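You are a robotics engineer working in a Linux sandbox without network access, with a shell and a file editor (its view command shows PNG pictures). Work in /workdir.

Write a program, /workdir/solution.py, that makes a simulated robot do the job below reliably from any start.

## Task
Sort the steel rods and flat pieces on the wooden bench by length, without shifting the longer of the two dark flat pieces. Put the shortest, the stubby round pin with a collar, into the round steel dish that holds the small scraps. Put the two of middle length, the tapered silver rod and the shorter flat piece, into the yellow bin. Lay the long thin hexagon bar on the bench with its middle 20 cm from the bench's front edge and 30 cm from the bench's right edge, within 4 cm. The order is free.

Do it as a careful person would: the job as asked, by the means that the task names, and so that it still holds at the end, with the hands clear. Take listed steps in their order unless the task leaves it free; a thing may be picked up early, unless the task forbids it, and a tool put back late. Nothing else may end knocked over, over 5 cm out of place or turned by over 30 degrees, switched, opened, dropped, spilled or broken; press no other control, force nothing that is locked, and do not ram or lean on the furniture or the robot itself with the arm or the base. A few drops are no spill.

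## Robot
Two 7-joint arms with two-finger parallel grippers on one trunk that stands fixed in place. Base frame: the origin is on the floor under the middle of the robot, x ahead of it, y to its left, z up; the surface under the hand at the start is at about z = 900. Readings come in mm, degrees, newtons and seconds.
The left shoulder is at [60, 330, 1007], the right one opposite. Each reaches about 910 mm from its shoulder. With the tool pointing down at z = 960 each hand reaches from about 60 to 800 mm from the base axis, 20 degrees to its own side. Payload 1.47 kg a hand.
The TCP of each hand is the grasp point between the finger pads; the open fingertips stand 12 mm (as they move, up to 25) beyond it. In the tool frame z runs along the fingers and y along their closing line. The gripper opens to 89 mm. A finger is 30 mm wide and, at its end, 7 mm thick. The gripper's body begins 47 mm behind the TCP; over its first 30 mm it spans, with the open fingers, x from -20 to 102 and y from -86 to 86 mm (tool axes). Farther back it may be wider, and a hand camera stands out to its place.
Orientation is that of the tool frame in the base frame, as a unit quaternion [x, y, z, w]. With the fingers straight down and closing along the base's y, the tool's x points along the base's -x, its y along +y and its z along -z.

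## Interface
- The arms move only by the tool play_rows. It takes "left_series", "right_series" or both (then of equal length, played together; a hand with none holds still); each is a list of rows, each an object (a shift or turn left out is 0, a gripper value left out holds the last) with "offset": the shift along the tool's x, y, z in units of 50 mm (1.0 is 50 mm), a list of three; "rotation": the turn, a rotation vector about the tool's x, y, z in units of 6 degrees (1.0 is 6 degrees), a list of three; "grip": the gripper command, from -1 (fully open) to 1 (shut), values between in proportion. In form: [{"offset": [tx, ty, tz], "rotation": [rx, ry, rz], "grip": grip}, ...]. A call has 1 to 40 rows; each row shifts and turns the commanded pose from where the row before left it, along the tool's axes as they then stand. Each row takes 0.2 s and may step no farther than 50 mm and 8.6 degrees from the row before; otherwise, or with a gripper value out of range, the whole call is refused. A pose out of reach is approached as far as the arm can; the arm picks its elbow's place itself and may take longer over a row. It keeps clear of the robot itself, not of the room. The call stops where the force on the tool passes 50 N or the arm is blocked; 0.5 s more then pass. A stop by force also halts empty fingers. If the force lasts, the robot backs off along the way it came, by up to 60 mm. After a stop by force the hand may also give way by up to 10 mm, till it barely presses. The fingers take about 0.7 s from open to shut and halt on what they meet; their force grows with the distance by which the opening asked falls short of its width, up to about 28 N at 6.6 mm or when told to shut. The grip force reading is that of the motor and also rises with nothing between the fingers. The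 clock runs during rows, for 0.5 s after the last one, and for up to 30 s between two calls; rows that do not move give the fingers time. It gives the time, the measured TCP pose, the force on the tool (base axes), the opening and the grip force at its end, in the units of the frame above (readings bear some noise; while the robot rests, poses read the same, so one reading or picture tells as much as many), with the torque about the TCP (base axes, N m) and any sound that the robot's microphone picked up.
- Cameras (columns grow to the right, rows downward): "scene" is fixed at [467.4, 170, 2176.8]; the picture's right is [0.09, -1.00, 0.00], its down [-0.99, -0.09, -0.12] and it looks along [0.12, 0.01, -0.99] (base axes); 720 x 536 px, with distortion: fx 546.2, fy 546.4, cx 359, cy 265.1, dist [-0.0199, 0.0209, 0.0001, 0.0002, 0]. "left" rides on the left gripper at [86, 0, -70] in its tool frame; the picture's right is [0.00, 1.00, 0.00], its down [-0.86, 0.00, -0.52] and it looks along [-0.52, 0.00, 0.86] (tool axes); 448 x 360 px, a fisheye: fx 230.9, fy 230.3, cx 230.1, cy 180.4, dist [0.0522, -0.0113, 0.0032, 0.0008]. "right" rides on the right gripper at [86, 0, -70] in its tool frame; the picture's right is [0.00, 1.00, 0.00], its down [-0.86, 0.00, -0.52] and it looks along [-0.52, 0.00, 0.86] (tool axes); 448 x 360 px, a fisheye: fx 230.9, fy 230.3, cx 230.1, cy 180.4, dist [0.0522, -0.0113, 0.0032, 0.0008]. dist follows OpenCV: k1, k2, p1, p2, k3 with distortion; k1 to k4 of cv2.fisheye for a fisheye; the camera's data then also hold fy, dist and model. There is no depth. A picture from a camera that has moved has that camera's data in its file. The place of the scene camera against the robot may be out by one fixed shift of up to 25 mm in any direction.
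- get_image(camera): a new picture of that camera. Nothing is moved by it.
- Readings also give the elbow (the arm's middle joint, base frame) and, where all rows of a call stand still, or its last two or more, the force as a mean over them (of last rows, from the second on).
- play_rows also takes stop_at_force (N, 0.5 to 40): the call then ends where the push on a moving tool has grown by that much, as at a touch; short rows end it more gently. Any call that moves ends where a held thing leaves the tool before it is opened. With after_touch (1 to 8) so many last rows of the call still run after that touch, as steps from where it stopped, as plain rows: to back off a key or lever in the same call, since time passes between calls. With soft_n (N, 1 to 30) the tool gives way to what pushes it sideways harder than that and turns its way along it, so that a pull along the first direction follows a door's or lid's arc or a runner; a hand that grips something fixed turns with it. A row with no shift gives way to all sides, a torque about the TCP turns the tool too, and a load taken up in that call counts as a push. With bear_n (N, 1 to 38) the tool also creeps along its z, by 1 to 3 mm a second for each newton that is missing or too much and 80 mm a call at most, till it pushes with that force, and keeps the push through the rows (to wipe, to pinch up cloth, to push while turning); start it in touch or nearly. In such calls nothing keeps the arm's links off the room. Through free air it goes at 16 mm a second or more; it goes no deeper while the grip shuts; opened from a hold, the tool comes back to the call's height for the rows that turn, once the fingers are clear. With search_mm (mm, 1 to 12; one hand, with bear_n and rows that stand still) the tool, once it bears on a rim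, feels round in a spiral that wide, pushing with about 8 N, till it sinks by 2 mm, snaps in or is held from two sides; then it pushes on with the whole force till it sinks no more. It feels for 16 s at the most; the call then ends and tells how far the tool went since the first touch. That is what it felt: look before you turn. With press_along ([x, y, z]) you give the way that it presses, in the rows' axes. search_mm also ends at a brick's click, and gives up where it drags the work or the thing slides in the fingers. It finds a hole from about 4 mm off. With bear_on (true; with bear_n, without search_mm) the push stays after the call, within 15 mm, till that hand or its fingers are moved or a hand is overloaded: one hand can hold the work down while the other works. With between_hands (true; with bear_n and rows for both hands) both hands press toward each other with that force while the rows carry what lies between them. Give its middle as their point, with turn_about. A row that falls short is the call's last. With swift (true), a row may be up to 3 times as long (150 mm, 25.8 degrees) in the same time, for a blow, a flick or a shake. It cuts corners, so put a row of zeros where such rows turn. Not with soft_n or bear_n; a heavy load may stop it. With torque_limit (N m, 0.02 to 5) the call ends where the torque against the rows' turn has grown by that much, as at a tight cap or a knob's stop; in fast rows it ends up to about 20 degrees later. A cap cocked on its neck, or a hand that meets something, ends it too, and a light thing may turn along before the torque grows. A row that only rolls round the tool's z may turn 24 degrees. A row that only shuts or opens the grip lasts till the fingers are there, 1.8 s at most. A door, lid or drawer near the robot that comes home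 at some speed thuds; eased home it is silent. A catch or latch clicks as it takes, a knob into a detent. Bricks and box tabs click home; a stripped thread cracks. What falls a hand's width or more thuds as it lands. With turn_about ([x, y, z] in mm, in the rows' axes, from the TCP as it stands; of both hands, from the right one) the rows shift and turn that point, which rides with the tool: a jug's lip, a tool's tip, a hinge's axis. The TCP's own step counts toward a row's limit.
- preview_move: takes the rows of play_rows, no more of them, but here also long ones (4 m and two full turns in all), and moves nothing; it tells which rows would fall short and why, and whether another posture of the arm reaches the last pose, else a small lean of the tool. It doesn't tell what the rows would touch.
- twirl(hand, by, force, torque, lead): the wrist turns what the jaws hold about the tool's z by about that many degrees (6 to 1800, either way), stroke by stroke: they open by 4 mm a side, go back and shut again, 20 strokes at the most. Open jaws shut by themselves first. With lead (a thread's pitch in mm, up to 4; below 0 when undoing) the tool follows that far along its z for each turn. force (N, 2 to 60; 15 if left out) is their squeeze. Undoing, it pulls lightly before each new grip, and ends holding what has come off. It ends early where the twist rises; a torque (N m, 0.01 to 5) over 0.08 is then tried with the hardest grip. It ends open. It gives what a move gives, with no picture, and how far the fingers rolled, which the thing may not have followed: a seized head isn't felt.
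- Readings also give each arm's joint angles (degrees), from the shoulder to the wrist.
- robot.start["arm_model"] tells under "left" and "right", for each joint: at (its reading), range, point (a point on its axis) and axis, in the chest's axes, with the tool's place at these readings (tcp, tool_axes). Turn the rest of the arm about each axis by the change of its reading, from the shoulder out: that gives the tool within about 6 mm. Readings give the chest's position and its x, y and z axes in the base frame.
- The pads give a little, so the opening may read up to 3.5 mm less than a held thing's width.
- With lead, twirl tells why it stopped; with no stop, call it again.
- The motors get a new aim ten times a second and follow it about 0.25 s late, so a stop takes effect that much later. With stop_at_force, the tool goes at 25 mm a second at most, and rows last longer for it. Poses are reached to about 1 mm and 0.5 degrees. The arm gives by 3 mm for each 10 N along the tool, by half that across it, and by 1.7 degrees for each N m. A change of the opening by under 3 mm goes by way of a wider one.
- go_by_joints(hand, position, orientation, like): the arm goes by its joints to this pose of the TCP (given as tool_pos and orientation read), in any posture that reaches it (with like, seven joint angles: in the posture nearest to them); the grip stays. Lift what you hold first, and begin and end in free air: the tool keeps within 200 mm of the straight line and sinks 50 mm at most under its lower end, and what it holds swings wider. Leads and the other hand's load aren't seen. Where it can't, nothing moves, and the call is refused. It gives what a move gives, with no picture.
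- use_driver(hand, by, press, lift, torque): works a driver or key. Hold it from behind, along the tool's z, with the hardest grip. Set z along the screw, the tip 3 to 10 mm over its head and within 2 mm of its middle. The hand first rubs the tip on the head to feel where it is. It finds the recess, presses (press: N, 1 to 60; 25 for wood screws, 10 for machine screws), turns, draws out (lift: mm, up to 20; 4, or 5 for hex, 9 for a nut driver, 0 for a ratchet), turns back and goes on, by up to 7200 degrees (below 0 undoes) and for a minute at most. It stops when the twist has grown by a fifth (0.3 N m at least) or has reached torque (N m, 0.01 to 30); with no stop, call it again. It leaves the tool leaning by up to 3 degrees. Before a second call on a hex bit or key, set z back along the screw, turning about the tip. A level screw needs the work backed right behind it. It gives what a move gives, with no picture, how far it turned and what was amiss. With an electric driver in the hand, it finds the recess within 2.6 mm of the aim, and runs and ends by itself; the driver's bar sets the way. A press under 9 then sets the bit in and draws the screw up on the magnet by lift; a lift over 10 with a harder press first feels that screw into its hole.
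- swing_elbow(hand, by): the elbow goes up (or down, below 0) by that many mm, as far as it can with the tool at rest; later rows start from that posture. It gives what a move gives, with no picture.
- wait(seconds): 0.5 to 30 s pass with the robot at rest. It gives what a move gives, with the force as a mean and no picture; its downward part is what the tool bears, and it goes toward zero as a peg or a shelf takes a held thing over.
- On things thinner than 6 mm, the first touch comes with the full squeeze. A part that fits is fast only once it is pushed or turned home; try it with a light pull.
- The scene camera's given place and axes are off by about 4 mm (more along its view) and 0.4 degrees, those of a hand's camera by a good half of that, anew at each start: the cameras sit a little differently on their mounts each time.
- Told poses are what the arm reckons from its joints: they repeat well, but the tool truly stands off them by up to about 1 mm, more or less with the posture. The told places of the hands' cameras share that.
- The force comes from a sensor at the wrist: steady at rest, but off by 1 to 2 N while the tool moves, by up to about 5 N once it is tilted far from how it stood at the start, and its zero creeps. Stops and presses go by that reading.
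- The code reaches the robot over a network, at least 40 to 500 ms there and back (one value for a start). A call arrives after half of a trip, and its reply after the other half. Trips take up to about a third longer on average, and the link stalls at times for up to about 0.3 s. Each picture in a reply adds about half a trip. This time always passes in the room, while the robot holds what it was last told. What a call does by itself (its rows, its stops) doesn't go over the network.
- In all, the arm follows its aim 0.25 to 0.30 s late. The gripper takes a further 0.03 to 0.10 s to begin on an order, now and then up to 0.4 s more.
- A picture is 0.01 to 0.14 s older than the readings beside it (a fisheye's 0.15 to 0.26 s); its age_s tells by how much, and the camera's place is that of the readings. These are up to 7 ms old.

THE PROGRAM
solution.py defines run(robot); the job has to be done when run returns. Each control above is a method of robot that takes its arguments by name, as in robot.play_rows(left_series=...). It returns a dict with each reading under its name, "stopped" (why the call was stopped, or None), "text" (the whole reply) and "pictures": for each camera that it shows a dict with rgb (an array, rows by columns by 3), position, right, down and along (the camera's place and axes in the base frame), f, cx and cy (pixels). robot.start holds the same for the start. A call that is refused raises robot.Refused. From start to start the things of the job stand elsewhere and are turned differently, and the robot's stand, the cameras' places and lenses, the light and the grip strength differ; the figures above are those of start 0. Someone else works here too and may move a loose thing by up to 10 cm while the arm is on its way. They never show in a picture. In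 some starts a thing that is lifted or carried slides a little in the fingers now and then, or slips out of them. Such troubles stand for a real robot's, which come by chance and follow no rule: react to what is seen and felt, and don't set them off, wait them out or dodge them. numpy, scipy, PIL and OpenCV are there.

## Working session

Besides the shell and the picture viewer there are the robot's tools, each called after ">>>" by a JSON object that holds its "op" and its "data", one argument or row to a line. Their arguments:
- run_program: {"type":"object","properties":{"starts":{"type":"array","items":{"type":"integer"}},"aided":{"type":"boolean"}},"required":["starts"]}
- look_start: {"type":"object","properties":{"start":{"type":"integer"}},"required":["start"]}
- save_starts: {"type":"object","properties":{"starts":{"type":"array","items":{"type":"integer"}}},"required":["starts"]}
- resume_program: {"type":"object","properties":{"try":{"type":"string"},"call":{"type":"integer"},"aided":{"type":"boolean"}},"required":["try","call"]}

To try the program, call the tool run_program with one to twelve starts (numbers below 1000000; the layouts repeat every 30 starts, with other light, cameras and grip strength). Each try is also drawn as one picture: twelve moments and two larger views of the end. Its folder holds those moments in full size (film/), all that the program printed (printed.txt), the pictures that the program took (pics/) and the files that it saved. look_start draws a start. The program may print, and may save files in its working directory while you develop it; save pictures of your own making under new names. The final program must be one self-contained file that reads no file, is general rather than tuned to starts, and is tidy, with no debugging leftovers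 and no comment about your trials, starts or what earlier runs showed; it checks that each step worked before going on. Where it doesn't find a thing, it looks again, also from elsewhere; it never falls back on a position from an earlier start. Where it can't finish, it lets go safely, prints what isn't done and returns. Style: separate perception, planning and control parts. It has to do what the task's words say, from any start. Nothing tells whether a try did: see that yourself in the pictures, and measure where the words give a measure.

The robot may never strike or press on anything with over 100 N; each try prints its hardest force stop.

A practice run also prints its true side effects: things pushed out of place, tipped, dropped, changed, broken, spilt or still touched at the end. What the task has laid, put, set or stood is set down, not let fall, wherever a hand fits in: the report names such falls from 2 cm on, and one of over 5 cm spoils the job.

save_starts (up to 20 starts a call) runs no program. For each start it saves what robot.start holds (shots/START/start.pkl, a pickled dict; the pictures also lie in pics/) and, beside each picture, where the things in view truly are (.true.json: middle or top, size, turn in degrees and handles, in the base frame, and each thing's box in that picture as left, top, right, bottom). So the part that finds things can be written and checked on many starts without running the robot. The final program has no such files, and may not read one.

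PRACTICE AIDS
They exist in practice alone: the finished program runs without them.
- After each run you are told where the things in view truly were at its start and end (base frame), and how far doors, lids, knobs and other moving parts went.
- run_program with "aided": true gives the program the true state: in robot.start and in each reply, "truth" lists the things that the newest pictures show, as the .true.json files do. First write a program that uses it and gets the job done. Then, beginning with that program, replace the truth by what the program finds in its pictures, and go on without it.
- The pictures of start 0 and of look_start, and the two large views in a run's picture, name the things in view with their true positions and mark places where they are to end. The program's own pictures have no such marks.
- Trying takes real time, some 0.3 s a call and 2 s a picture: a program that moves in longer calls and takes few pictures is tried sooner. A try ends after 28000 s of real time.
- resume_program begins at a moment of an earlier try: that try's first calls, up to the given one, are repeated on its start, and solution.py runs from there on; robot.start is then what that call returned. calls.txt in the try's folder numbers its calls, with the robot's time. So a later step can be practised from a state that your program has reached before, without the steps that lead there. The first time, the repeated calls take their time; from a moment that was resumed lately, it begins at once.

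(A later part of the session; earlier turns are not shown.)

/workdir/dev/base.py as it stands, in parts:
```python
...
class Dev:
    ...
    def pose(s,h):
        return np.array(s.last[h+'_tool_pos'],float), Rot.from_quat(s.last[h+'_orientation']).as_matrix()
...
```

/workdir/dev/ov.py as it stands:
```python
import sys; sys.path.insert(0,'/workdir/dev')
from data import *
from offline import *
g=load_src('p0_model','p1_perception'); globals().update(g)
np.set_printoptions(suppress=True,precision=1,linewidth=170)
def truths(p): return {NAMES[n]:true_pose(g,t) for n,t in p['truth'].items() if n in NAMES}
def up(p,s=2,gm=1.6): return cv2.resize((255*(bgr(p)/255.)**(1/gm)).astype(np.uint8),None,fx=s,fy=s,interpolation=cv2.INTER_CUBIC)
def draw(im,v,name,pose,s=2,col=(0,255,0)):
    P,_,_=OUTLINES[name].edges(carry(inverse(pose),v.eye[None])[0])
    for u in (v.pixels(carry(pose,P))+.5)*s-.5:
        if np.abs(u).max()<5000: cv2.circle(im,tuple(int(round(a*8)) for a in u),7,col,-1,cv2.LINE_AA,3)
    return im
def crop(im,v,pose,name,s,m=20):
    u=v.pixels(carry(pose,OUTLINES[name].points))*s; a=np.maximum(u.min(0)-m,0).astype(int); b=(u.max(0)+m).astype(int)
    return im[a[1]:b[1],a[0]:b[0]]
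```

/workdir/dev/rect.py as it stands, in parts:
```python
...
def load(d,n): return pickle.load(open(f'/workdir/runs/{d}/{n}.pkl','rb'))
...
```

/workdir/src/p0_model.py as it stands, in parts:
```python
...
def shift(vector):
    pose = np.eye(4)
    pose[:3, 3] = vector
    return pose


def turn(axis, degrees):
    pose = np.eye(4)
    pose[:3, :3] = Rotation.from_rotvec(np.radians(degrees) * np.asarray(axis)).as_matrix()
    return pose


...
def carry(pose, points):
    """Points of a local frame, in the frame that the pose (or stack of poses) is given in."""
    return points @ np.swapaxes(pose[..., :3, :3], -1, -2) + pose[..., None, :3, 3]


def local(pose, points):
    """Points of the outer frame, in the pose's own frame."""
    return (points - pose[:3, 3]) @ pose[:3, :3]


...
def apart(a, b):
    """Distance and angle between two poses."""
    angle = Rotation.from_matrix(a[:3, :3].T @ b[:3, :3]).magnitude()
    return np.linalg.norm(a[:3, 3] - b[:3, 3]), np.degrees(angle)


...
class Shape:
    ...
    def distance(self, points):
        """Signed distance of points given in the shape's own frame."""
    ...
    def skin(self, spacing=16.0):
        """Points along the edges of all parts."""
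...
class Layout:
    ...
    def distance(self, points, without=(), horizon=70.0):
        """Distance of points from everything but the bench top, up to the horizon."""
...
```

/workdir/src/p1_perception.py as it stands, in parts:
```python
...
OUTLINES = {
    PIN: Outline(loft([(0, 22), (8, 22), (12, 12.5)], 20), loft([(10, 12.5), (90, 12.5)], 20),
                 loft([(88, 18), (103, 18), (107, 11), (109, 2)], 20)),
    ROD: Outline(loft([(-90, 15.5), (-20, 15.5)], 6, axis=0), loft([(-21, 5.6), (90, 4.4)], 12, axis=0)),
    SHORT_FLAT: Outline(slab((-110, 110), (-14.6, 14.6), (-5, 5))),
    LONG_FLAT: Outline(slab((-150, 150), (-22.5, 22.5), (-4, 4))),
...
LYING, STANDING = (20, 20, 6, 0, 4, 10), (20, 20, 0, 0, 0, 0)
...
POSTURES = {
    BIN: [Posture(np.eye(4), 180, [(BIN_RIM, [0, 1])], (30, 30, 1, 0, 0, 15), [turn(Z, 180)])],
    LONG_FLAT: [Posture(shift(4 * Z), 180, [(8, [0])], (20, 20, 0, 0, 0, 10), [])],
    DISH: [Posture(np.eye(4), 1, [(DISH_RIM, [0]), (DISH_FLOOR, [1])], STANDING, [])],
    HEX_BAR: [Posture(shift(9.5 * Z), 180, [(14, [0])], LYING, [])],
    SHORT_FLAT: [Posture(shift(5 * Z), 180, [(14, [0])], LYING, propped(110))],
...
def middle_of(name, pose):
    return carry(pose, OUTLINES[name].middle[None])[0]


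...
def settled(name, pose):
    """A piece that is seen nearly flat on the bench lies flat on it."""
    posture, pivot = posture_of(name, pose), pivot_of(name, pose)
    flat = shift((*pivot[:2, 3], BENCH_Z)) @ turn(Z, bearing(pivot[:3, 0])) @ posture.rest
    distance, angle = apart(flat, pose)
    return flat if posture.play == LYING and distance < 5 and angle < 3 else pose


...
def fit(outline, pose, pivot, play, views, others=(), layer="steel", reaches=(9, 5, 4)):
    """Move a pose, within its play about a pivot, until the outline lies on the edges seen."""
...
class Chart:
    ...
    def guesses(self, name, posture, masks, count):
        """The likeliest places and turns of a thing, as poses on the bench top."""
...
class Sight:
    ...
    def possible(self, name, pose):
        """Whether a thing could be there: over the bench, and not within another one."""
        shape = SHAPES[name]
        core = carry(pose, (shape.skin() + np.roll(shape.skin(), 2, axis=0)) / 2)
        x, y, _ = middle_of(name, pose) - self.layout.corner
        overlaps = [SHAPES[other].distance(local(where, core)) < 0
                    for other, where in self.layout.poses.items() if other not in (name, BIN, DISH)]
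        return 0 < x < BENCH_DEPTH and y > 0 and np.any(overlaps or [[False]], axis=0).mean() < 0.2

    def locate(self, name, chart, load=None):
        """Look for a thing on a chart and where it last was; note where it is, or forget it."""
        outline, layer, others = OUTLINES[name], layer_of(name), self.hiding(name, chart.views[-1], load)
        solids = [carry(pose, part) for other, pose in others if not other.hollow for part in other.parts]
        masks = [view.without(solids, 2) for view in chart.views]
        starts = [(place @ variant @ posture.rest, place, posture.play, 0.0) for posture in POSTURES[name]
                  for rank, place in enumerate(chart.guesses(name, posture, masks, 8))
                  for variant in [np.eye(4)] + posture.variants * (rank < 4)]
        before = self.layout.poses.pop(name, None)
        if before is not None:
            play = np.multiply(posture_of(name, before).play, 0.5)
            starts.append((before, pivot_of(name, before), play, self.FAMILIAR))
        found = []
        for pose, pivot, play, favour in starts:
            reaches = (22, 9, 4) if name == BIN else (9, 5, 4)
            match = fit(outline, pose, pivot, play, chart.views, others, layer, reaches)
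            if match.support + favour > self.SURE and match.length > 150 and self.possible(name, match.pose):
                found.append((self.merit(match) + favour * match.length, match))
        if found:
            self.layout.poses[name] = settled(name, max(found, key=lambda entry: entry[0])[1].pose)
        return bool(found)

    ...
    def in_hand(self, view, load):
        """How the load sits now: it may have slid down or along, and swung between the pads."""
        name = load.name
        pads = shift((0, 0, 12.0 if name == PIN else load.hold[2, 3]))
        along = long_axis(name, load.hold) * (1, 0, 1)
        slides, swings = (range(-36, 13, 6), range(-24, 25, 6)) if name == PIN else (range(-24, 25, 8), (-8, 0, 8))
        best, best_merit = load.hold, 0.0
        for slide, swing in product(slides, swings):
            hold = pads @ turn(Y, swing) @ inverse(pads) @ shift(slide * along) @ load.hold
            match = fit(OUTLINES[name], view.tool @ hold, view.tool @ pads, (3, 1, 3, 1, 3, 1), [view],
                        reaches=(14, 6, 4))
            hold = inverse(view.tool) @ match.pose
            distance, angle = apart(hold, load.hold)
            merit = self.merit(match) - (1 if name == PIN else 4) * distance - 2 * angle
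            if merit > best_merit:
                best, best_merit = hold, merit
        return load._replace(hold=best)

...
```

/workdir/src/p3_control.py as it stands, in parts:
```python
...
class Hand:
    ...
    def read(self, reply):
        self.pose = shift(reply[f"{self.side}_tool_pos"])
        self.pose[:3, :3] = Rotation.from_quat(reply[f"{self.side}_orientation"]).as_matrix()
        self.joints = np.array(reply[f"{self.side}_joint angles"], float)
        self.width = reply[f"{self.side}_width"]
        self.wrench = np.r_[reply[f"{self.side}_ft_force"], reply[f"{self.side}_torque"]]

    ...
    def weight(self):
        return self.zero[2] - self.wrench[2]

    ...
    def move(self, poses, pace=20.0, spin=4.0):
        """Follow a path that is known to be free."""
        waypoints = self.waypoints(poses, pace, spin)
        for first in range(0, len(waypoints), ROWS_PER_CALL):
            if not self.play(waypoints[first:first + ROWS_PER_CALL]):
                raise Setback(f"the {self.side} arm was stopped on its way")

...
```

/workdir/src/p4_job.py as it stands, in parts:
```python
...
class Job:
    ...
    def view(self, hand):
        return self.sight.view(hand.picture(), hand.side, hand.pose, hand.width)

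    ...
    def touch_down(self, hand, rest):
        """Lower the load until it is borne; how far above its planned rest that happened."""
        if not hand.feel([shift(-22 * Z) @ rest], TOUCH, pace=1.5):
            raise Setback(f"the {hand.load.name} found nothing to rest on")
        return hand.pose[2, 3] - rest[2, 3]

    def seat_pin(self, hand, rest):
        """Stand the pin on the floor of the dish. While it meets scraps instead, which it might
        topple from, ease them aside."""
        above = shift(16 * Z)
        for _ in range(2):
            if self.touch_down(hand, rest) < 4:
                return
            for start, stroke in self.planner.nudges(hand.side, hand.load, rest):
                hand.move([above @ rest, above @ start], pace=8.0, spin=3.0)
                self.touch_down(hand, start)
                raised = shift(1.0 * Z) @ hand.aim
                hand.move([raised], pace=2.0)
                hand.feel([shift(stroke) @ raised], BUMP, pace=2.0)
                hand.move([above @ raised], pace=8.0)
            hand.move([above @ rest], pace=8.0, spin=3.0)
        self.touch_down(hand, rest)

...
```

```bash
cd /workdir; python - <<'EOF'
import re
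def sub(path,a,b):
    s=open(path).read(); assert s.count(a)==1,(path,a,s.count(a)); open(path,'w').write(s.replace(a,b))
P1='src/p1_perception.py'; P4='src/p4_job.py'
sub(P1,'''    """A piece that is seen nearly flat on the bench lies flat on it."""''','''    """A piece that is seen nearly flat on the bench, or sunk into it, lies flat on it."""''')
sub(P1,'''    distance, angle = apart(flat, pose)
    return flat if posture.play == LYING and distance < 5 and angle < 3 else pose''',
'''    nearly = pose[2, 3] - flat[2, 3] < 5 and apart(flat, pose)[1] < 3
    return flat if posture.play == LYING and nearly else pose''')
sub(P1,'''        core = carry(pose, (shape.skin() + np.roll(shape.skin(), 2, axis=0)) / 2)
        x, y, _ = middle_of(name, pose) - self.layout.corner
        overlaps = [SHAPES[other].distance(local(where, core)) < 0
                    for other, where in self.layout.poses.items() if other not in (name, BIN, DISH)]
        return 0 < x < BENCH_DEPTH and y > 0 and np.any(overlaps or [[False]], axis=0).mean() < 0.2
''','''        core = carry(pose, (shape.skin() + np.roll(shape.skin(), 2, axis=0)) / 2)
        x, y, _ = middle_of(name, pose) - self.layout.corner
        overlaps = [SHAPES[other].distance(local(where, core)) < 0
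                    for other, where in self.layout.poses.items() if other not in (name, BIN, DISH)]
        return 0 < x < BENCH_DEPTH and y > 0 and np.any(overlaps or [[False]], axis=0).mean() < 0.2

    def perches(self, name):
        """Poses of the rod lying along a flat piece, where a chart would not show it."""
        flats = [flat for flat in (SHORT_FLAT, LONG_FLAT) if name == ROD and flat in self.layout.poses]
        return [self.layout.poses[flat] @ shift((along, 0, SHAPES[flat].high[2] + SHAPES[ROD].high[2])) @ turn(Z, facing)
                for flat, along, facing in product(flats, (-20, 0, 20), (0, 180))]
''')
sub(P1,'''        starts = [(place @ variant @ posture.rest, place, posture.play, 0.0) for posture in POSTURES[name]
                  for rank, place in enumerate(chart.guesses(name, posture, masks, 8))
                  for variant in [np.eye(4)] + posture.variants * (rank < 4)]
''','''        starts = [(place @ variant @ posture.rest, place, posture.play, 0.0) for posture in POSTURES[name]
                  for rank, place in enumerate(chart.guesses(name, posture, masks, 8))
                  for variant in [np.eye(4)] + posture.variants * (rank < 4)]
        starts += [(perch, perch, (20, 10, 0, 0, 0, 10), 0.0) for perch in self.perches(name)]
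''')
sub(P1,'''            if match.support + favour > self.SURE and match.length > 150 and self.possible(name, match.pose):''',
'''            possible = pose is before or self.possible(name, match.pose)
            if possible and match.support + favour > self.SURE and match.length > 150:''')
sub(P1,'''            match = fit(OUTLINES[name], view.tool @ hold, view.tool @ pads, (3, 1, 3, 1, 3, 1), [view],
                        reaches=(14, 6, 4))''','''            match = fit(OUTLINES[name], view.tool @ hold, view.tool @ pads, play, [view], reaches=(14, 6, 4))''')
sub(P1,'''        best, best_merit = load.hold, 0.0
''','''        play = (3, 1, 3, 1, 3, 1) if name == PIN else (3, 1, 3, 1, 1, 1)
        best, best_merit = load.hold, 0.0
''')
sub(P1,'''        overlaps = [SHAPES[other].distance(local(where, core)) < 0''','''        overlaps = [SHAPES[other].distance(local(where, core)) < -1''')
sub(P4,'''        """Lower the load until it is borne; how far above its planned rest that happened."""''','''        """Lower the load until it touches; how far above its planned rest that happened."""''')
sub(P4,'''    def seat_pin(self''','''    def lay(self, hand, rest):
        """Lower the load until all its weight is borne. If one end touches first, it levels
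        itself between the pads."""
        self.touch_down(hand, rest)
        for _ in range(8):
            if hand.weight() < 1.0:
                break
            hand.move([shift(-1.5 * Z) @ hand.aim])

    def seat_pin(self''')
sub(P4,'''        else:
            self.touch_down(hand, rest)
        self.release''','''        else:
            self.lay(hand, rest)
        self.release''')
EOF
for i in 22 28 29; do python dev/seefit.py 012_start15 $i ROD | head -4; done
```

```text
survey [('drift pin', [390.0, 470.0, 928.0], 125.0, 0)]
[395.4 471.9 924.6] 121 up 0.01 sup 0.60 len 576 False
[387.2 471.2 929.8] -57 up 0.00 sup 0.54 len 530 True
[388.3 469.4 929.8] -57 up 0.00 sup 0.54 len 525 True
survey [('drift pin', [390.0, 470.0, 928.0], 125.0, 0)]
[390.7 470.  930.1] 125 up -0.00 sup 0.58 len 1942 True
[385.2 477.2 930. ] 125 up -0.00 sup 0.51 len 1928 True
[388.8 466.7 930.1] -56 up 0.00 sup 0.47 len 1901 True
survey [('drift pin', [390.0, 470.0, 928.0], 125.0, 0)]
[387.9 469.8 929.8] -57 up 0.01 sup 0.56 len 524 True
[386.3 472.4 929.8] -57 up 0.01 sup 0.55 len 517 True
[399.4 451.3 930.1] -58 up 0.01 sup 0.54 len 520 True
```

>>> {"op": "run_program", "data": {
  "starts": [16,17,18,19,20,21,22,23,24,25,26,27],
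  "aided": true
}}

```text
start 16: the program ran to its end; ended at 534 s after 260 calls; force stops 0; side effects: none; picture: runs/013_start16/film.png
truly, at the start (base frame, mm): locating pin middle [710.0, 57.0, 955.0], turned -84.0 degrees; scrap dish middle [865.0, 189.0, 921.0], turned -32.0 degrees; drift pin middle [453.0, 221.0, 914.0], turned 10.0 degrees; offcut bin middle [438.0, 426.0, 962.0], turned -35.0 degrees; sawn flat bar middle [553.0, 59.0, 912.0], turned -90.0 degrees; hexagon bar middle [520.0, -90.0, 910.0], turned -180.0 degrees; fitting bench top top [625.0, 30.0, 900.0], turned -90.0 degrees; flat bar middle [520.0, 90.0, 904.0], turned -180.0 degrees
truly, at the end (base frame, mm): locating pin middle [865.0, 189.0, 969.0], turned -59.0 degrees; scrap dish middle [865.0, 189.0, 921.0], turned -32.0 degrees; drift pin middle [441.0, 427.0, 928.0], turned 55.0 degrees; offcut bin middle [440.0, 427.0, 962.0], turned -35.0 degrees; sawn flat bar middle [441.0, 426.0, 909.0], turned -125.0 degrees; hexagon bar middle [495.0, -298.0, 910.0], turned 136.0 degrees; fitting bench top top [625.0, 30.0, 900.0], turned -90.0 degrees; flat bar middle [520.0, 90.0, 904.0], turned -180.0 degrees; vice jaw middle [305.0, 770.0, 970.0], slid to -0.0 (shut 0.0, open 80.0); vice screw bar middle [230.0, 770.0, 946.0], turned to -0.0 degrees (shut 0.0, open 200.0)
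truly, parts that move: vice jaw slides from 0 (shut) to 80 (open) mm: -0 at the start, -0 to -0 on the way, -0 at the end; vice screw bar turns from 0 (shut) to 200 (open) degrees: -0 at the start, -0 to -0 on the way, -0 at the end
PLAN collared pin left final 1.75 tilt 40
PLAN shorter flat piece left final 4.61 tilt 0
PLAN tapered rod left final 1.65 tilt 0
Looking again: the tapered rod has slipped from the fingers.
PLAN tapered rod left final 1.65 tilt 0
PLAN hexagon bar right final 0.0 tilt 0
Looking again: the hexagon bar has slipped from the fingers.
PLAN hexagon bar right final 0.0 tilt 0
Done: the collared pin is at its goal.
Done: the shorter flat piece is at its goal.
Done: the tapered rod is at its goal.
Done: the hexagon bar is at its goal.

start 17: the program ran to its end; ended at 548 s after 247 calls; force stops 0; side effects: none; picture: runs/013_start17/film.png
truly, at the start (base frame, mm): locating pin middle [607.0, 248.0, 955.0], turned -86.0 degrees; scrap dish middle [750.0, 230.0, 921.0], turned -132.0 degrees; drift pin middle [400.0, 120.0, 914.0], turned -90.0 degrees; offcut bin middle [457.0, 405.0, 962.0], turned 22.0 degrees; sawn flat bar middle [503.0, 59.0, 912.0], turned -90.0 degrees; hexagon bar middle [470.0, -90.0, 910.0], turned -180.0 degrees; fitting bench top top [575.0, 30.0, 900.0], turned -90.0 degrees; flat bar middle [470.0, 90.0, 904.0], turned -180.0 degrees; vice jaw middle [255.0, 770.0, 970.0], slid to -0.0 (shut 0.0, open 80.0); vice screw bar middle [180.0, 770.0, 946.0], turned to -0.0 degrees (shut 0.0, open 200.0)
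truly, at the end (base frame, mm): locating pin middle [740.0, 233.0, 969.0], turned -110.0 degrees; scrap dish middle [750.0, 230.0, 921.0], turned -131.0 degrees; drift pin middle [462.0, 394.0, 928.0], turned -68.0 degrees; offcut bin middle [458.0, 406.0, 962.0], turned 22.0 degrees; sawn flat bar middle [459.0, 406.0, 909.0], turned -68.0 degrees; hexagon bar middle [446.0, -299.0, 910.0], turned 135.0 degrees; fitting bench top top [575.0, 30.0, 900.0], turned -90.0 degrees; flat bar middle [470.0, 90.0, 904.0], turned -180.0 degrees; vice jaw middle [255.0, 770.0, 970.0], slid to -0.0 (shut 0.0, open 80.0)
truly, parts that move: vice jaw slides from 0 (shut) to 80 (open) mm: -0 at the start, -0 to -0 on the way, -0 at the end; vice screw bar turns from 0 (shut) to 200 (open) degrees: -0 at the start, -0 to -0 on the way, -0 at the end
PLAN collared pin left final 1.55 tilt 40
Looking again: the collared pin is not seen as it was set down.
PLAN shorter flat piece left final 4.17 tilt 0
PLAN tapered rod left final 1.65 tilt 0
PLAN hexagon bar right final 0.0 tilt 0
Done: the collared pin is at its goal.
Done: the shorter flat piece is at its goal.
Done: the tapered rod is at its goal.
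Done: the hexagon bar is at its goal.

start 18: the program ran to its end; ended at 369 s after 166 calls; force stops 0; side effects: none; picture: runs/013_start18/film.png
truly, at the start (base frame, mm): locating pin middle [779.0, 98.0, 955.0], turned 81.0 degrees; scrap dish middle [789.0, 246.0, 921.0], turned -119.0 degrees; drift pin middle [471.0, 166.0, 914.0], turned -7.0 degrees; offcut bin middle [464.0, 448.0, 962.0], turned 160.0 degrees; sawn flat bar middle [603.0, 59.0, 912.0], turned -90.0 degrees; hexagon bar middle [570.0, -90.0, 910.0], turned -180.0 degrees; fitting bench top top [675.0, 30.0, 900.0], turned -90.0 degrees; flat bar middle [570.0, 90.0, 904.0], turned -180.0 degrees
truly, at the end (base frame, mm): locating pin middle [789.0, 246.0, 969.0], turned 92.0 degrees; scrap dish middle [789.0, 246.0, 921.0], turned -119.0 degrees; drift pin middle [468.0, 458.0, 928.0], turned 70.0 degrees; offcut bin middle [464.0, 448.0, 962.0], turned 160.0 degrees; sawn flat bar middle [465.0, 448.0, 909.0], turned 71.0 degrees; hexagon bar middle [547.0, -298.0, 910.0], turned 135.0 degrees; fitting bench top top [675.0, 30.0, 900.0], turned -90.0 degrees; flat bar middle [570.0, 90.0, 904.0], turned -180.0 degrees; vice jaw middle [355.0, 770.0, 970.0], slid to -0.0 (shut 0.0, open 80.0); vice screw bar middle [280.0, 770.0, 946.0], turned to -0.0 degrees (shut 0.0, open 200.0)
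truly, parts that move: vice jaw slides from 0 (shut) to 80 (open) mm: -0 at the start, -0 to -0 on the way, -0 at the end; vice screw bar turns from 0 (shut) to 200 (open) degrees: -0 at the start, -0 to -0 on the way, -0 at the end
PLAN collared pin left final 0.72 tilt 40
PLAN shorter flat piece left final 4.91 tilt 0
PLAN tapered rod left final 1.65 tilt 0
PLAN hexagon bar right final 0.0 tilt 0
Done: the collared pin is at its goal.
Done: the shorter flat piece is at its goal.
Done: the tapered rod is at its goal.
Done: the hexagon bar is at its goal.

start 19: the program ran to its end; ended at 1608 s after 677 calls; force stops 0; side effects: none; picture: runs/013_start19/film.png
truly, at the start (base frame, mm): locating pin middle [504.0, 203.0, 955.0], turned -83.0 degrees; scrap dish middle [789.0, 118.0, 921.0], turned 154.0 degrees; drift pin middle [330.0, 108.0, 914.0], turned 1.0 degrees; offcut bin middle [488.0, 378.0, 962.0], turned 53.0 degrees; sawn flat bar middle [503.0, -41.0, 912.0], turned -90.0 degrees; hexagon bar middle [470.0, -190.0, 910.0], turned -180.0 degrees; fitting bench top top [575.0, -70.0, 900.0], turned -90.0 degrees; flat bar middle [470.0, -10.0, 904.0], turned -180.0 degrees
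truly, at the end (base frame, mm): locating pin middle [572.0, 176.0, 920.0], turned 48.0 degrees; scrap dish middle [789.0, 118.0, 921.0], turned 154.0 degrees; drift pin middle [490.0, 385.0, 928.0], turned -37.0 degrees; offcut bin middle [492.0, 381.0, 962.0], turned 53.0 degrees; sawn flat bar middle [494.0, 383.0, 909.0], turned -38.0 degrees; hexagon bar middle [448.0, -399.0, 910.0], turned -135.0 degrees; fitting bench top top [575.0, -70.0, 900.0], turned -90.0 degrees; flat bar middle [470.0, -10.0, 904.0], turned -180.0 degrees; vice jaw middle [255.0, 670.0, 970.0], slid to -0.0 (shut 0.0, open 80.0); vice screw bar middle [180.0, 670.0, 946.0], turned to -0.0 degrees (shut 0.0, open 200.0)
truly, parts that move: vice jaw slides from 0 (shut) to 80 (open) mm: -0 at the start, -0 to -0 on the way, -0 at the end; vice screw bar turns from 0 (shut) to 200 (open) degrees: -0 at the start, -0 to -0 on the way, -0 at the end
PLAN collared pin right final 2.39 tilt 50
Looking again: the collared pin has slipped from the fingers.
PLAN shorter flat piece left final 4.02 tilt 0
Looking again: the shorter flat piece has slipped from the fingers.
PLAN hexagon bar right final 0.0 tilt 0
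PLAN shorter flat piece left final 9.35 tilt 7
PLAN tapered rod left final 1.68 tilt 0
PLAN collared pin left RELAY 0.5 tilt 0
Looking again: the collared pin has slipped from the fingers.
PLAN collared pin left RELAY 0.03 tilt 30
Looking again: there is no way to set the collared pin down as planned.
Note: there is no way to set the collared pin down as planned.
PLAN collared pin left RELAY 0.06 tilt 30
Looking again: there is no way to set the collared pin down as planned.
Note: there is no way to set the collared pin down as planned.
PLAN collared pin left RELAY 0.09 tilt 30
Looking again: the collared pin has slipped from the fingers.
PLAN collared pin left RELAY 0.09 tilt 30
Looking again: there is no way to set the collared pin down as planned.
Note: there is no way to set the collared pin down as planned.
PLAN collared pin left RELAY 0.13 tilt 30
Looking again: the collared pin does not sit well in the fingers.
Note: there is no way to set the collared pin down as planned.
PLAN collared pin left RELAY 0.11 tilt 30
Looking again: there is no way to set the collared pin down as planned.
Note: there is no way to set the collared pin down as planned.
Not done: the collared pin was not seen at its goal.
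Done: the shorter flat piece is at its goal.
Done: the tapered rod is at its goal.
Done: the hexagon bar is at its goal.

start 20: the simulator could not run this start; take another

start 21: the program ran to its end; ended at 462 s after 218 calls; force stops 0; side effects: none; picture: runs/013_start21/film.png
truly, at the start (base frame, mm): locating pin middle [658.0, 170.0, 955.0], turned -68.0 degrees; scrap dish middle [797.0, 130.0, 921.0], turned -163.0 degrees; drift pin middle [430.0, 173.0, 914.0], turned 0.0 degrees; offcut bin middle [485.0, 364.0, 962.0], turned 49.0 degrees; sawn flat bar middle [503.0, 9.0, 912.0], turned -90.0 degrees; hexagon bar middle [470.0, -140.0, 910.0], turned 180.0 degrees; fitting bench top top [575.0, -20.0, 900.0], turned -90.0 degrees; flat bar middle [470.0, 40.0, 904.0], turned 180.0 degrees
truly, at the end (base frame, mm): locating pin middle [797.0, 131.0, 969.0], turned -80.0 degrees; scrap dish middle [797.0, 130.0, 921.0], turned -163.0 degrees; drift pin middle [483.0, 362.0, 928.0], turned 139.0 degrees; offcut bin middle [485.0, 363.0, 962.0], turned 49.0 degrees; sawn flat bar middle [487.0, 364.0, 909.0], turned -42.0 degrees; hexagon bar middle [446.0, -351.0, 910.0], turned 135.0 degrees; fitting bench top top [575.0, -20.0, 900.0], turned -90.0 degrees; flat bar middle [470.0, 40.0, 904.0], turned 180.0 degrees; vice jaw middle [255.0, 720.0, 970.0], slid to -0.0 (shut 0.0, open 80.0)
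truly, parts that move: vice jaw slides from 0 (shut) to 80 (open) mm: -0 at the start, -0 to -0 on the way, -0 at the end; vice screw bar turns from 0 (shut) to 200 (open) degrees: -0 at the start, -0 to -0 on the way, -0 at the end
PLAN collared pin left final 2.25 tilt 40
PLAN shorter flat piece left final 4.11 tilt 0
PLAN tapered rod left final 1.65 tilt 0
Looking again: the tapered rod is not where it was.
PLAN tapered rod left final 1.71 tilt 0
PLAN hexagon bar right final 0.0 tilt 0
Done: the collared pin is at its goal.
Done: the shorter flat piece is at its goal.
Done: the tapered rod is at its goal.
Done: the hexagon bar is at its goal.

start 22: the program ran to its end; ended at 350 s after 169 calls; force stops 0; side effects: none; picture: runs/013_start22/film.png
truly, at the start (base frame, mm): locating pin middle [527.0, 323.0, 955.0], turned 11.0 degrees; scrap dish middle [853.0, 174.0, 921.0], turned -133.0 degrees; drift pin middle [345.0, 241.0, 914.0], turned 88.0 degrees; offcut bin middle [555.0, 518.0, 962.0], turned 11.0 degrees; sawn flat bar middle [553.0, 59.0, 912.0], turned -90.0 degrees; hexagon bar middle [520.0, -90.0, 910.0], turned 180.0 degrees; fitting bench top top [625.0, 30.0, 900.0], turned -90.0 degrees; flat bar middle [520.0, 90.0, 904.0], turned 180.0 degrees
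truly, at the end (base frame, mm): locating pin middle [852.0, 174.0, 969.0], turned -24.0 degrees; scrap dish middle [853.0, 174.0, 921.0], turned -133.0 degrees; drift pin middle [555.0, 524.0, 928.0], turned 101.0 degrees; offcut bin middle [556.0, 519.0, 962.0], turned 11.0 degrees; sawn flat bar middle [559.0, 520.0, 909.0], turned -79.0 degrees; hexagon bar middle [495.0, -297.0, 910.0], turned 135.0 degrees; fitting bench top top [625.0, 30.0, 900.0], turned -90.0 degrees; flat bar middle [520.0, 90.0, 904.0], turned 180.0 degrees; vice jaw middle [305.0, 770.0, 970.0], slid to -0.0 (shut 0.0, open 80.0); vice screw bar middle [230.0, 770.0, 946.0], turned to -0.0 degrees (shut 0.0, open 200.0)
truly, parts that move: vice jaw slides from 0 (shut) to 80 (open) mm: -0 at the start, -0 to -0 on the way, -0 at the end; vice screw bar turns from 0 (shut) to 200 (open) degrees: -0 at the start, -0 to -0 on the way, -0 at the end
PLAN collared pin left final 2.6 tilt 40
PLAN shorter flat piece left final 4.33 tilt 0
PLAN tapered rod left final 1.65 tilt 0
PLAN hexagon bar right final 0.0 tilt 0
Done: the collared pin is at its goal.
Done: the shorter flat piece is at its goal.
Done: the tapered rod is at its goal.
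Done: the hexagon bar is at its goal.

start 23: the program ran to its end; ended at 593 s after 249 calls; force stops 0; side effects: none; picture: runs/013_start23/film.png
truly, at the start (base frame, mm): locating pin middle [769.0, 152.0, 955.0], turned 86.0 degrees; scrap dish middle [933.0, 196.0, 921.0], turned 179.0 degrees; drift pin middle [504.0, -89.0, 914.0], turned 179.0 degrees; offcut bin middle [581.0, 432.0, 962.0], turned -37.0 degrees; sawn flat bar middle [653.0, 9.0, 912.0], turned -90.0 degrees; hexagon bar middle [620.0, -140.0, 910.0], turned 180.0 degrees; fitting bench top top [725.0, -20.0, 900.0], turned -90.0 degrees; flat bar middle [620.0, 40.0, 904.0], turned 180.0 degrees
truly, at the end (base frame, mm): locating pin middle [930.0, 196.0, 969.0], turned 68.0 degrees; scrap dish middle [933.0, 196.0, 921.0], turned 179.0 degrees; drift pin middle [586.0, 435.0, 928.0], turned 53.0 degrees; offcut bin middle [582.0, 432.0, 962.0], turned -36.0 degrees; sawn flat bar middle [584.0, 433.0, 909.0], turned -126.0 degrees; hexagon bar middle [596.0, -352.0, 910.0], turned -135.0 degrees; fitting bench top top [725.0, -20.0, 900.0], turned -90.0 degrees; flat bar middle [620.0, 40.0, 904.0], turned 180.0 degrees; vice screw bar middle [330.0, 720.0, 946.0], turned to -0.0 degrees (shut 0.0, open 200.0); vice jaw middle [405.0, 720.0, 970.0], slid to -0.0 (shut 0.0, open 80.0)
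truly, parts that move: vice screw bar turns from 0 (shut) to 200 (open) degrees: -0 at the start, -0 to -0 on the way, -0 at the end; vice jaw slides from 0 (shut) to 80 (open) mm: -0 at the start, -0 to -0 on the way, -0 at the end
PLAN collared pin left final 3.95 tilt 50
PLAN shorter flat piece left final 4.72 tilt 7
PLAN tapered rod left final 1.98 tilt 7
Looking again: the tapered rod does not sit well in the fingers.
PLAN tapered rod left final 1.77 tilt 0
PLAN hexagon bar right final 0.0 tilt 0
Done: the collared pin is at its goal.
Done: the shorter flat piece is at its goal.
Done: the tapered rod is at its goal.
Done: the hexagon bar is at its goal.

start 24: the program ran to its end; ended at 577 s after 286 calls; force stops 0; side effects: none; picture: runs/013_start24/film.png
truly, at the start (base frame, mm): locating pin middle [589.0, 273.0, 955.0], turned 177.0 degrees; scrap dish middle [756.0, 153.0, 921.0], turned -108.0 degrees; drift pin middle [474.0, 379.0, 914.0], turned 46.0 degrees; offcut bin middle [432.0, 596.0, 962.0], turned -92.0 degrees; sawn flat bar middle [453.0, 59.0, 912.0], turned -90.0 degrees; hexagon bar middle [420.0, -90.0, 910.0], turned 180.0 degrees; fitting bench top top [525.0, 30.0, 900.0], turned -90.0 degrees; flat bar middle [420.0, 90.0, 904.0], turned 180.0 degrees; lid middle [700.0, -10.0, 1019.0], turned 180.0 degrees
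truly, at the end (base frame, mm): locating pin middle [755.0, 151.0, 969.0], turned -173.0 degrees; scrap dish middle [756.0, 153.0, 921.0], turned -108.0 degrees; drift pin middle [435.0, 596.0, 928.0], turned -2.0 degrees; offcut bin middle [434.0, 596.0, 962.0], turned -92.0 degrees; sawn flat bar middle [434.0, 595.0, 909.0], turned 178.0 degrees; hexagon bar middle [401.0, -293.0, 910.0], turned 135.0 degrees; fitting bench top top [525.0, 30.0, 900.0], turned -90.0 degrees; flat bar middle [420.0, 90.0, 904.0], turned 180.0 degrees; vice jaw middle [205.0, 770.0, 970.0], slid to -0.0 (shut 0.0, open 80.0)
truly, parts that move: vice jaw slides from 0 (shut) to 80 (open) mm: -0 at the start, -0 to -0 on the way, -0 at the end; vice screw bar turns from 0 (shut) to 200 (open) degrees: -0 at the start, -0 to -0 on the way, -0 at the end
PLAN collared pin left final 2.73 tilt 40
PLAN shorter flat piece left final 4.67 tilt 0
PLAN tapered rod left final 1.65 tilt 0
Looking again: the tapered rod does not sit well in the fingers.
PLAN tapered rod left final 1.65 tilt 0
Looking again: the tapered rod does not sit well in the fingers.
PLAN tapered rod left final 1.65 tilt 0
PLAN hexagon bar right final 0.0 tilt 0
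Done: the collared pin is at its goal.
Done: the shorter flat piece is at its goal.
Done: the tapered rod is at its goal.
Done: the hexagon bar is at its goal.

start 25: the simulator could not run this start; take another

start 26: the program ran to its end; ended at 872 s after 369 calls; force stops 0; side effects: none; picture: runs/013_start26/film.png
truly, at the start (base frame, mm): locating pin middle [809.0, 326.0, 955.0], turned 4.0 degrees; scrap dish middle [775.0, 146.0, 921.0], turned 178.0 degrees; drift pin middle [628.0, 271.0, 914.0], turned 91.0 degrees; offcut bin middle [385.0, 493.0, 962.0], turned 174.0 degrees; sawn flat bar middle [553.0, 59.0, 912.0], turned -90.0 degrees; hexagon bar middle [520.0, -90.0, 910.0], turned 180.0 degrees; fitting bench top top [625.0, 30.0, 900.0], turned -90.0 degrees; flat bar middle [520.0, 90.0, 904.0], turned 180.0 degrees; vice jaw middle [305.0, 770.0, 970.0], slid to -0.0 (shut 0.0, open 80.0); vice screw bar middle [230.0, 770.0, 946.0], turned to -0.0 degrees (shut 0.0, open 200.0)
truly, at the end (base frame, mm): locating pin middle [774.0, 147.0, 969.0], turned -26.0 degrees; scrap dish middle [775.0, 146.0, 921.0], turned 178.0 degrees; drift pin middle [384.0, 482.0, 928.0], turned -96.0 degrees; offcut bin middle [385.0, 493.0, 962.0], turned 174.0 degrees; sawn flat bar middle [387.0, 493.0, 909.0], turned 84.0 degrees; hexagon bar middle [497.0, -300.0, 910.0], turned 135.0 degrees; fitting bench top top [625.0, 30.0, 900.0], turned -90.0 degrees; flat bar middle [520.0, 90.0, 904.0], turned 180.0 degrees; vice jaw middle [305.0, 770.0, 970.0], slid to -0.0 (shut 0.0, open 80.0); vice screw bar middle [230.0, 770.0, 946.0], turned to -0.0 degrees (shut 0.0, open 200.0)
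truly, parts that move: vice jaw slides from 0 (shut) to 80 (open) mm: -0 at the start, -0 to -0 on the way, -0 at the end; vice screw bar turns from 0 (shut) to 200 (open) degrees: -0 at the start, -0 to -0 on the way, -0 at the end
PLAN collared pin left final 1.1 tilt 40
PLAN shorter flat piece left final 4.13 tilt 0
PLAN tapered rod left final 1.65 tilt 0
Looking again: the tapered rod does not sit well in the fingers.
PLAN hexagon bar right final 0.0 tilt 0
PLAN tapered rod left final 1.65 tilt 0
Looking again: the tapered rod does not sit well in the fingers.
PLAN tapered rod left final 1.65 tilt 0
Done: the collared pin is at its goal.
Not done: the shorter flat piece was not seen at its goal.
Done: the tapered rod is at its goal.
Done: the hexagon bar is at its goal.

start 27: the simulator could not run this start; take another
```

```bash
cd /workdir; ls runs | grep 013; ls runs/013_start20 runs/013_start25 runs/013_start27 2>&1 | head -30; for s in 20 25 27; do tail -3 runs/013_start$s/trace.txt; done; grep -hE "weight|in_hand" runs/013_start2[346]/trace.txt | grep -A1 tapered | cut -c1-170
```

```text
013_start16
013_start17
013_start18
013_start19
013_start20
013_start21
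013_start22
013_start23
013_start24
013_start25
013_start26
013_start27
runs/013_start20:
pics
printed.txt
solution.py
trace.txt

runs/013_start25:
pics
printed.txt
solution.py
trace.txt

runs/013_start27:
pics
printed.txt
solution.py
trace.txt
    [6] follow 0.1s True scrap d [735. 140. 921.] -0/0 s0.76 err[ 0.3 -0.4 -0. ]
  #45 t77.6 play_ l n1  p[609.7, 157.1, 999.7] w23.9 F[-0.1, -0.1, -4.6] q[ 20  -1  -3 130 -27  12  33] 
  #46 t83.3 play_ l n25 {'stop_at_force': 4.0} p[723.7, 141.2, 974.1] w23.9 F[-0.1, -0.1, -4.3] q[ 17  21  -1 106 -20  14  25]  locating pin->[735.0, 140.0, 987.0] 78.0 0
  #65 picture left
  #66 t110.5 go_by l n0  p[634.9, 229.2, 1072.0] w88.8 F[0.1, -0.5, 0.3] q[ 14   3  -4 104   0  50   0] 
  #67 picture left
        shorter [603. -90. 911.] 90/4 s0.81 err[ 1.5  1.2 -0.7]
        tapered [ 432. -192.  914.] -178/0 s0.76 err[0.8 1.7 0. ]
        collare [648. 103. 955.] -124/0 s0.63 err[0.5 0.6 0. ]
    [18] in_hand 0.2s [36.4  1.7 16.5] was [41.7  0.  10.2] tapered [511. -84. 948.] 178/0 s0.58 err[ 7.4  1.5 -5.4]
    weight 4.90 lever [-2. -0.] expected [8.1 1.8]
    [19] in_hand 0.1s [36.6  2.  17.5] was [36.4  1.7 16.5] tapered [511. -83. 958.] 179/0 s0.59 err[ 7.   1.5 -6.1]
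    [24] in_hand 0.1s [40.1  2.2 18.9] was [42.   0.  13.5] tapered [508. -79. 949.] 177/1 s0.53 err[ 2.6  1.6 -3.9]
    weight 5.80 lever [-8.6  8.6] expected [2.  2.3]
    [25] in_hand 0.1s [44.   1.6 18.9] was [40.1  2.2 18.9] tapered [ 586.  438. 1060.] 53/0 s0.80 err[ 2.5  0.  -3.7]
    [30] in_hand 0.2s [-0.   0.3 17.9] was [ 0.   0.  16.9] hexagon [ 621. -140.  948.] 1/0 s0.64 err[ 1.2  0.8 -0.6]
--
    [16] in_hand 0.1s [42.7 -0.3 24.9] was [42.   0.  13.5] tapered [474. 382. 943.] 46/8 s0.76 err[  0.7   1.7 -10.9]
    weight 5.50 lever [-7.3 -1.8] expected [0.4 1.2]
    [17] in_hand 0.1s [41.3 -0.4 25.8] was [42.7 -0.3 24.9] tapered [473. 381. 959.] 46/0 s0.78 err[  0.2   1.8 -11.3]
    [22] in_hand 0.2s [41.7 -0.7 24.3] was [42.  -0.  13.5] tapered [473. 382. 943.] 45/8 s0.77 err[  0.3   1.3 -11.3]
    weight 5.70 lever [-3.5  7. ] expected [-0.4  0.5]
    [23] in_hand 0.2s [41.4 -1.4 23.7] was [41.7 -0.7 24.3] tapered [473. 382. 958.] 45/0 s0.74 err[  1.3   3.2 -10.7]
    [28] in_hand 0.2s [42.2 -0.6 25.4] was [42.   0.  13.5] tapered [472. 383. 943.] 44/8 s0.76 err[  1.    1.3 -10.4]
    weight 5.40 lever [ 0. -0.] expected [0.1 0.8]
    [29] in_hand 0.1s [39.3  0.1 16. ] was [42.2 -0.6 25.4] tapered [ 432.  599. 1070.] -1/8 s0.73 err[-0.8  0.1 -1.1]
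    [31] in_hand 0.2s [40.2  0.8 16.8] was [39.3  0.1 16. ] tapered [ 435.  596. 1061.] -2/0 s0.73 err[-1.   0.1 -2.2]
    [36] in_hand 0.1s [-0.   0.4 20.7] was [ 0.  0. 17.] hexagon [421. -91. 946.] -0/0 s0.60 err[ 0.9  0.3 -2.7]
--
    [16] in_hand 0.1s [35.2  0.5 19.4] was [42.  -0.  13.5] tapered [629. 267. 948.] 90/1 s0.72 err[ 0.5 -3.6 -6.2]
    weight 5.50 lever [0.  7.3] expected [ 0.4 -6.8]
    [17] in_hand 0.1s [39.3  0.6 19.9] was [35.2  0.5 19.4] tapered [629. 271. 958.] 91/1 s0.77 err[ 0.4  0.2 -6.8]
    [22] in_hand 0.1s [-0.  0. 18.] was [ 0.   0.  16.9] hexagon [520. -90. 948.] -0/0 s0.60 err[ 0.3  0.9 -1.2]
--
    [27] in_hand 0.2s [35.5  0.4 19.4] was [42.   0.  13.5] tapered [628. 268. 949.] 91/1 s0.73 err[-0.  -3.9 -5.5]
    weight 5.60 lever [0.  8.9] expected [ 0.6 -6.5]
    [28] in_hand 0.2s [39.6  0.1 19.6] was [35.5  0.4 19.4] tapered [629. 272. 959.] 91/1 s0.77 err[ 0.5  0.3 -5.7]
    [33] in_hand 0.2s [40.   0.1 22.2] was [42.   0.  13.5] tapered [628. 273. 945.] 91/8 s0.74 err[-0.2  1.4 -8.7]
    weight 5.30 lever [9.4 5.7] expected [ 0.1 -1.6]
    [34] in_hand 0.1s [36.5  1.3 18.6] was [40.   0.1 22.2] tapered [ 385.  495. 1063.] -95/7 s0.79 err[-1.3  3.3 -5.9]
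    [36] in_hand 0.2s [35.8  1.5 19.6] was [36.5  1.3 18.6] tapered [ 384.  492. 1058.] -96/0 s0.81 err[-1.7  4.1 -6.5]
```

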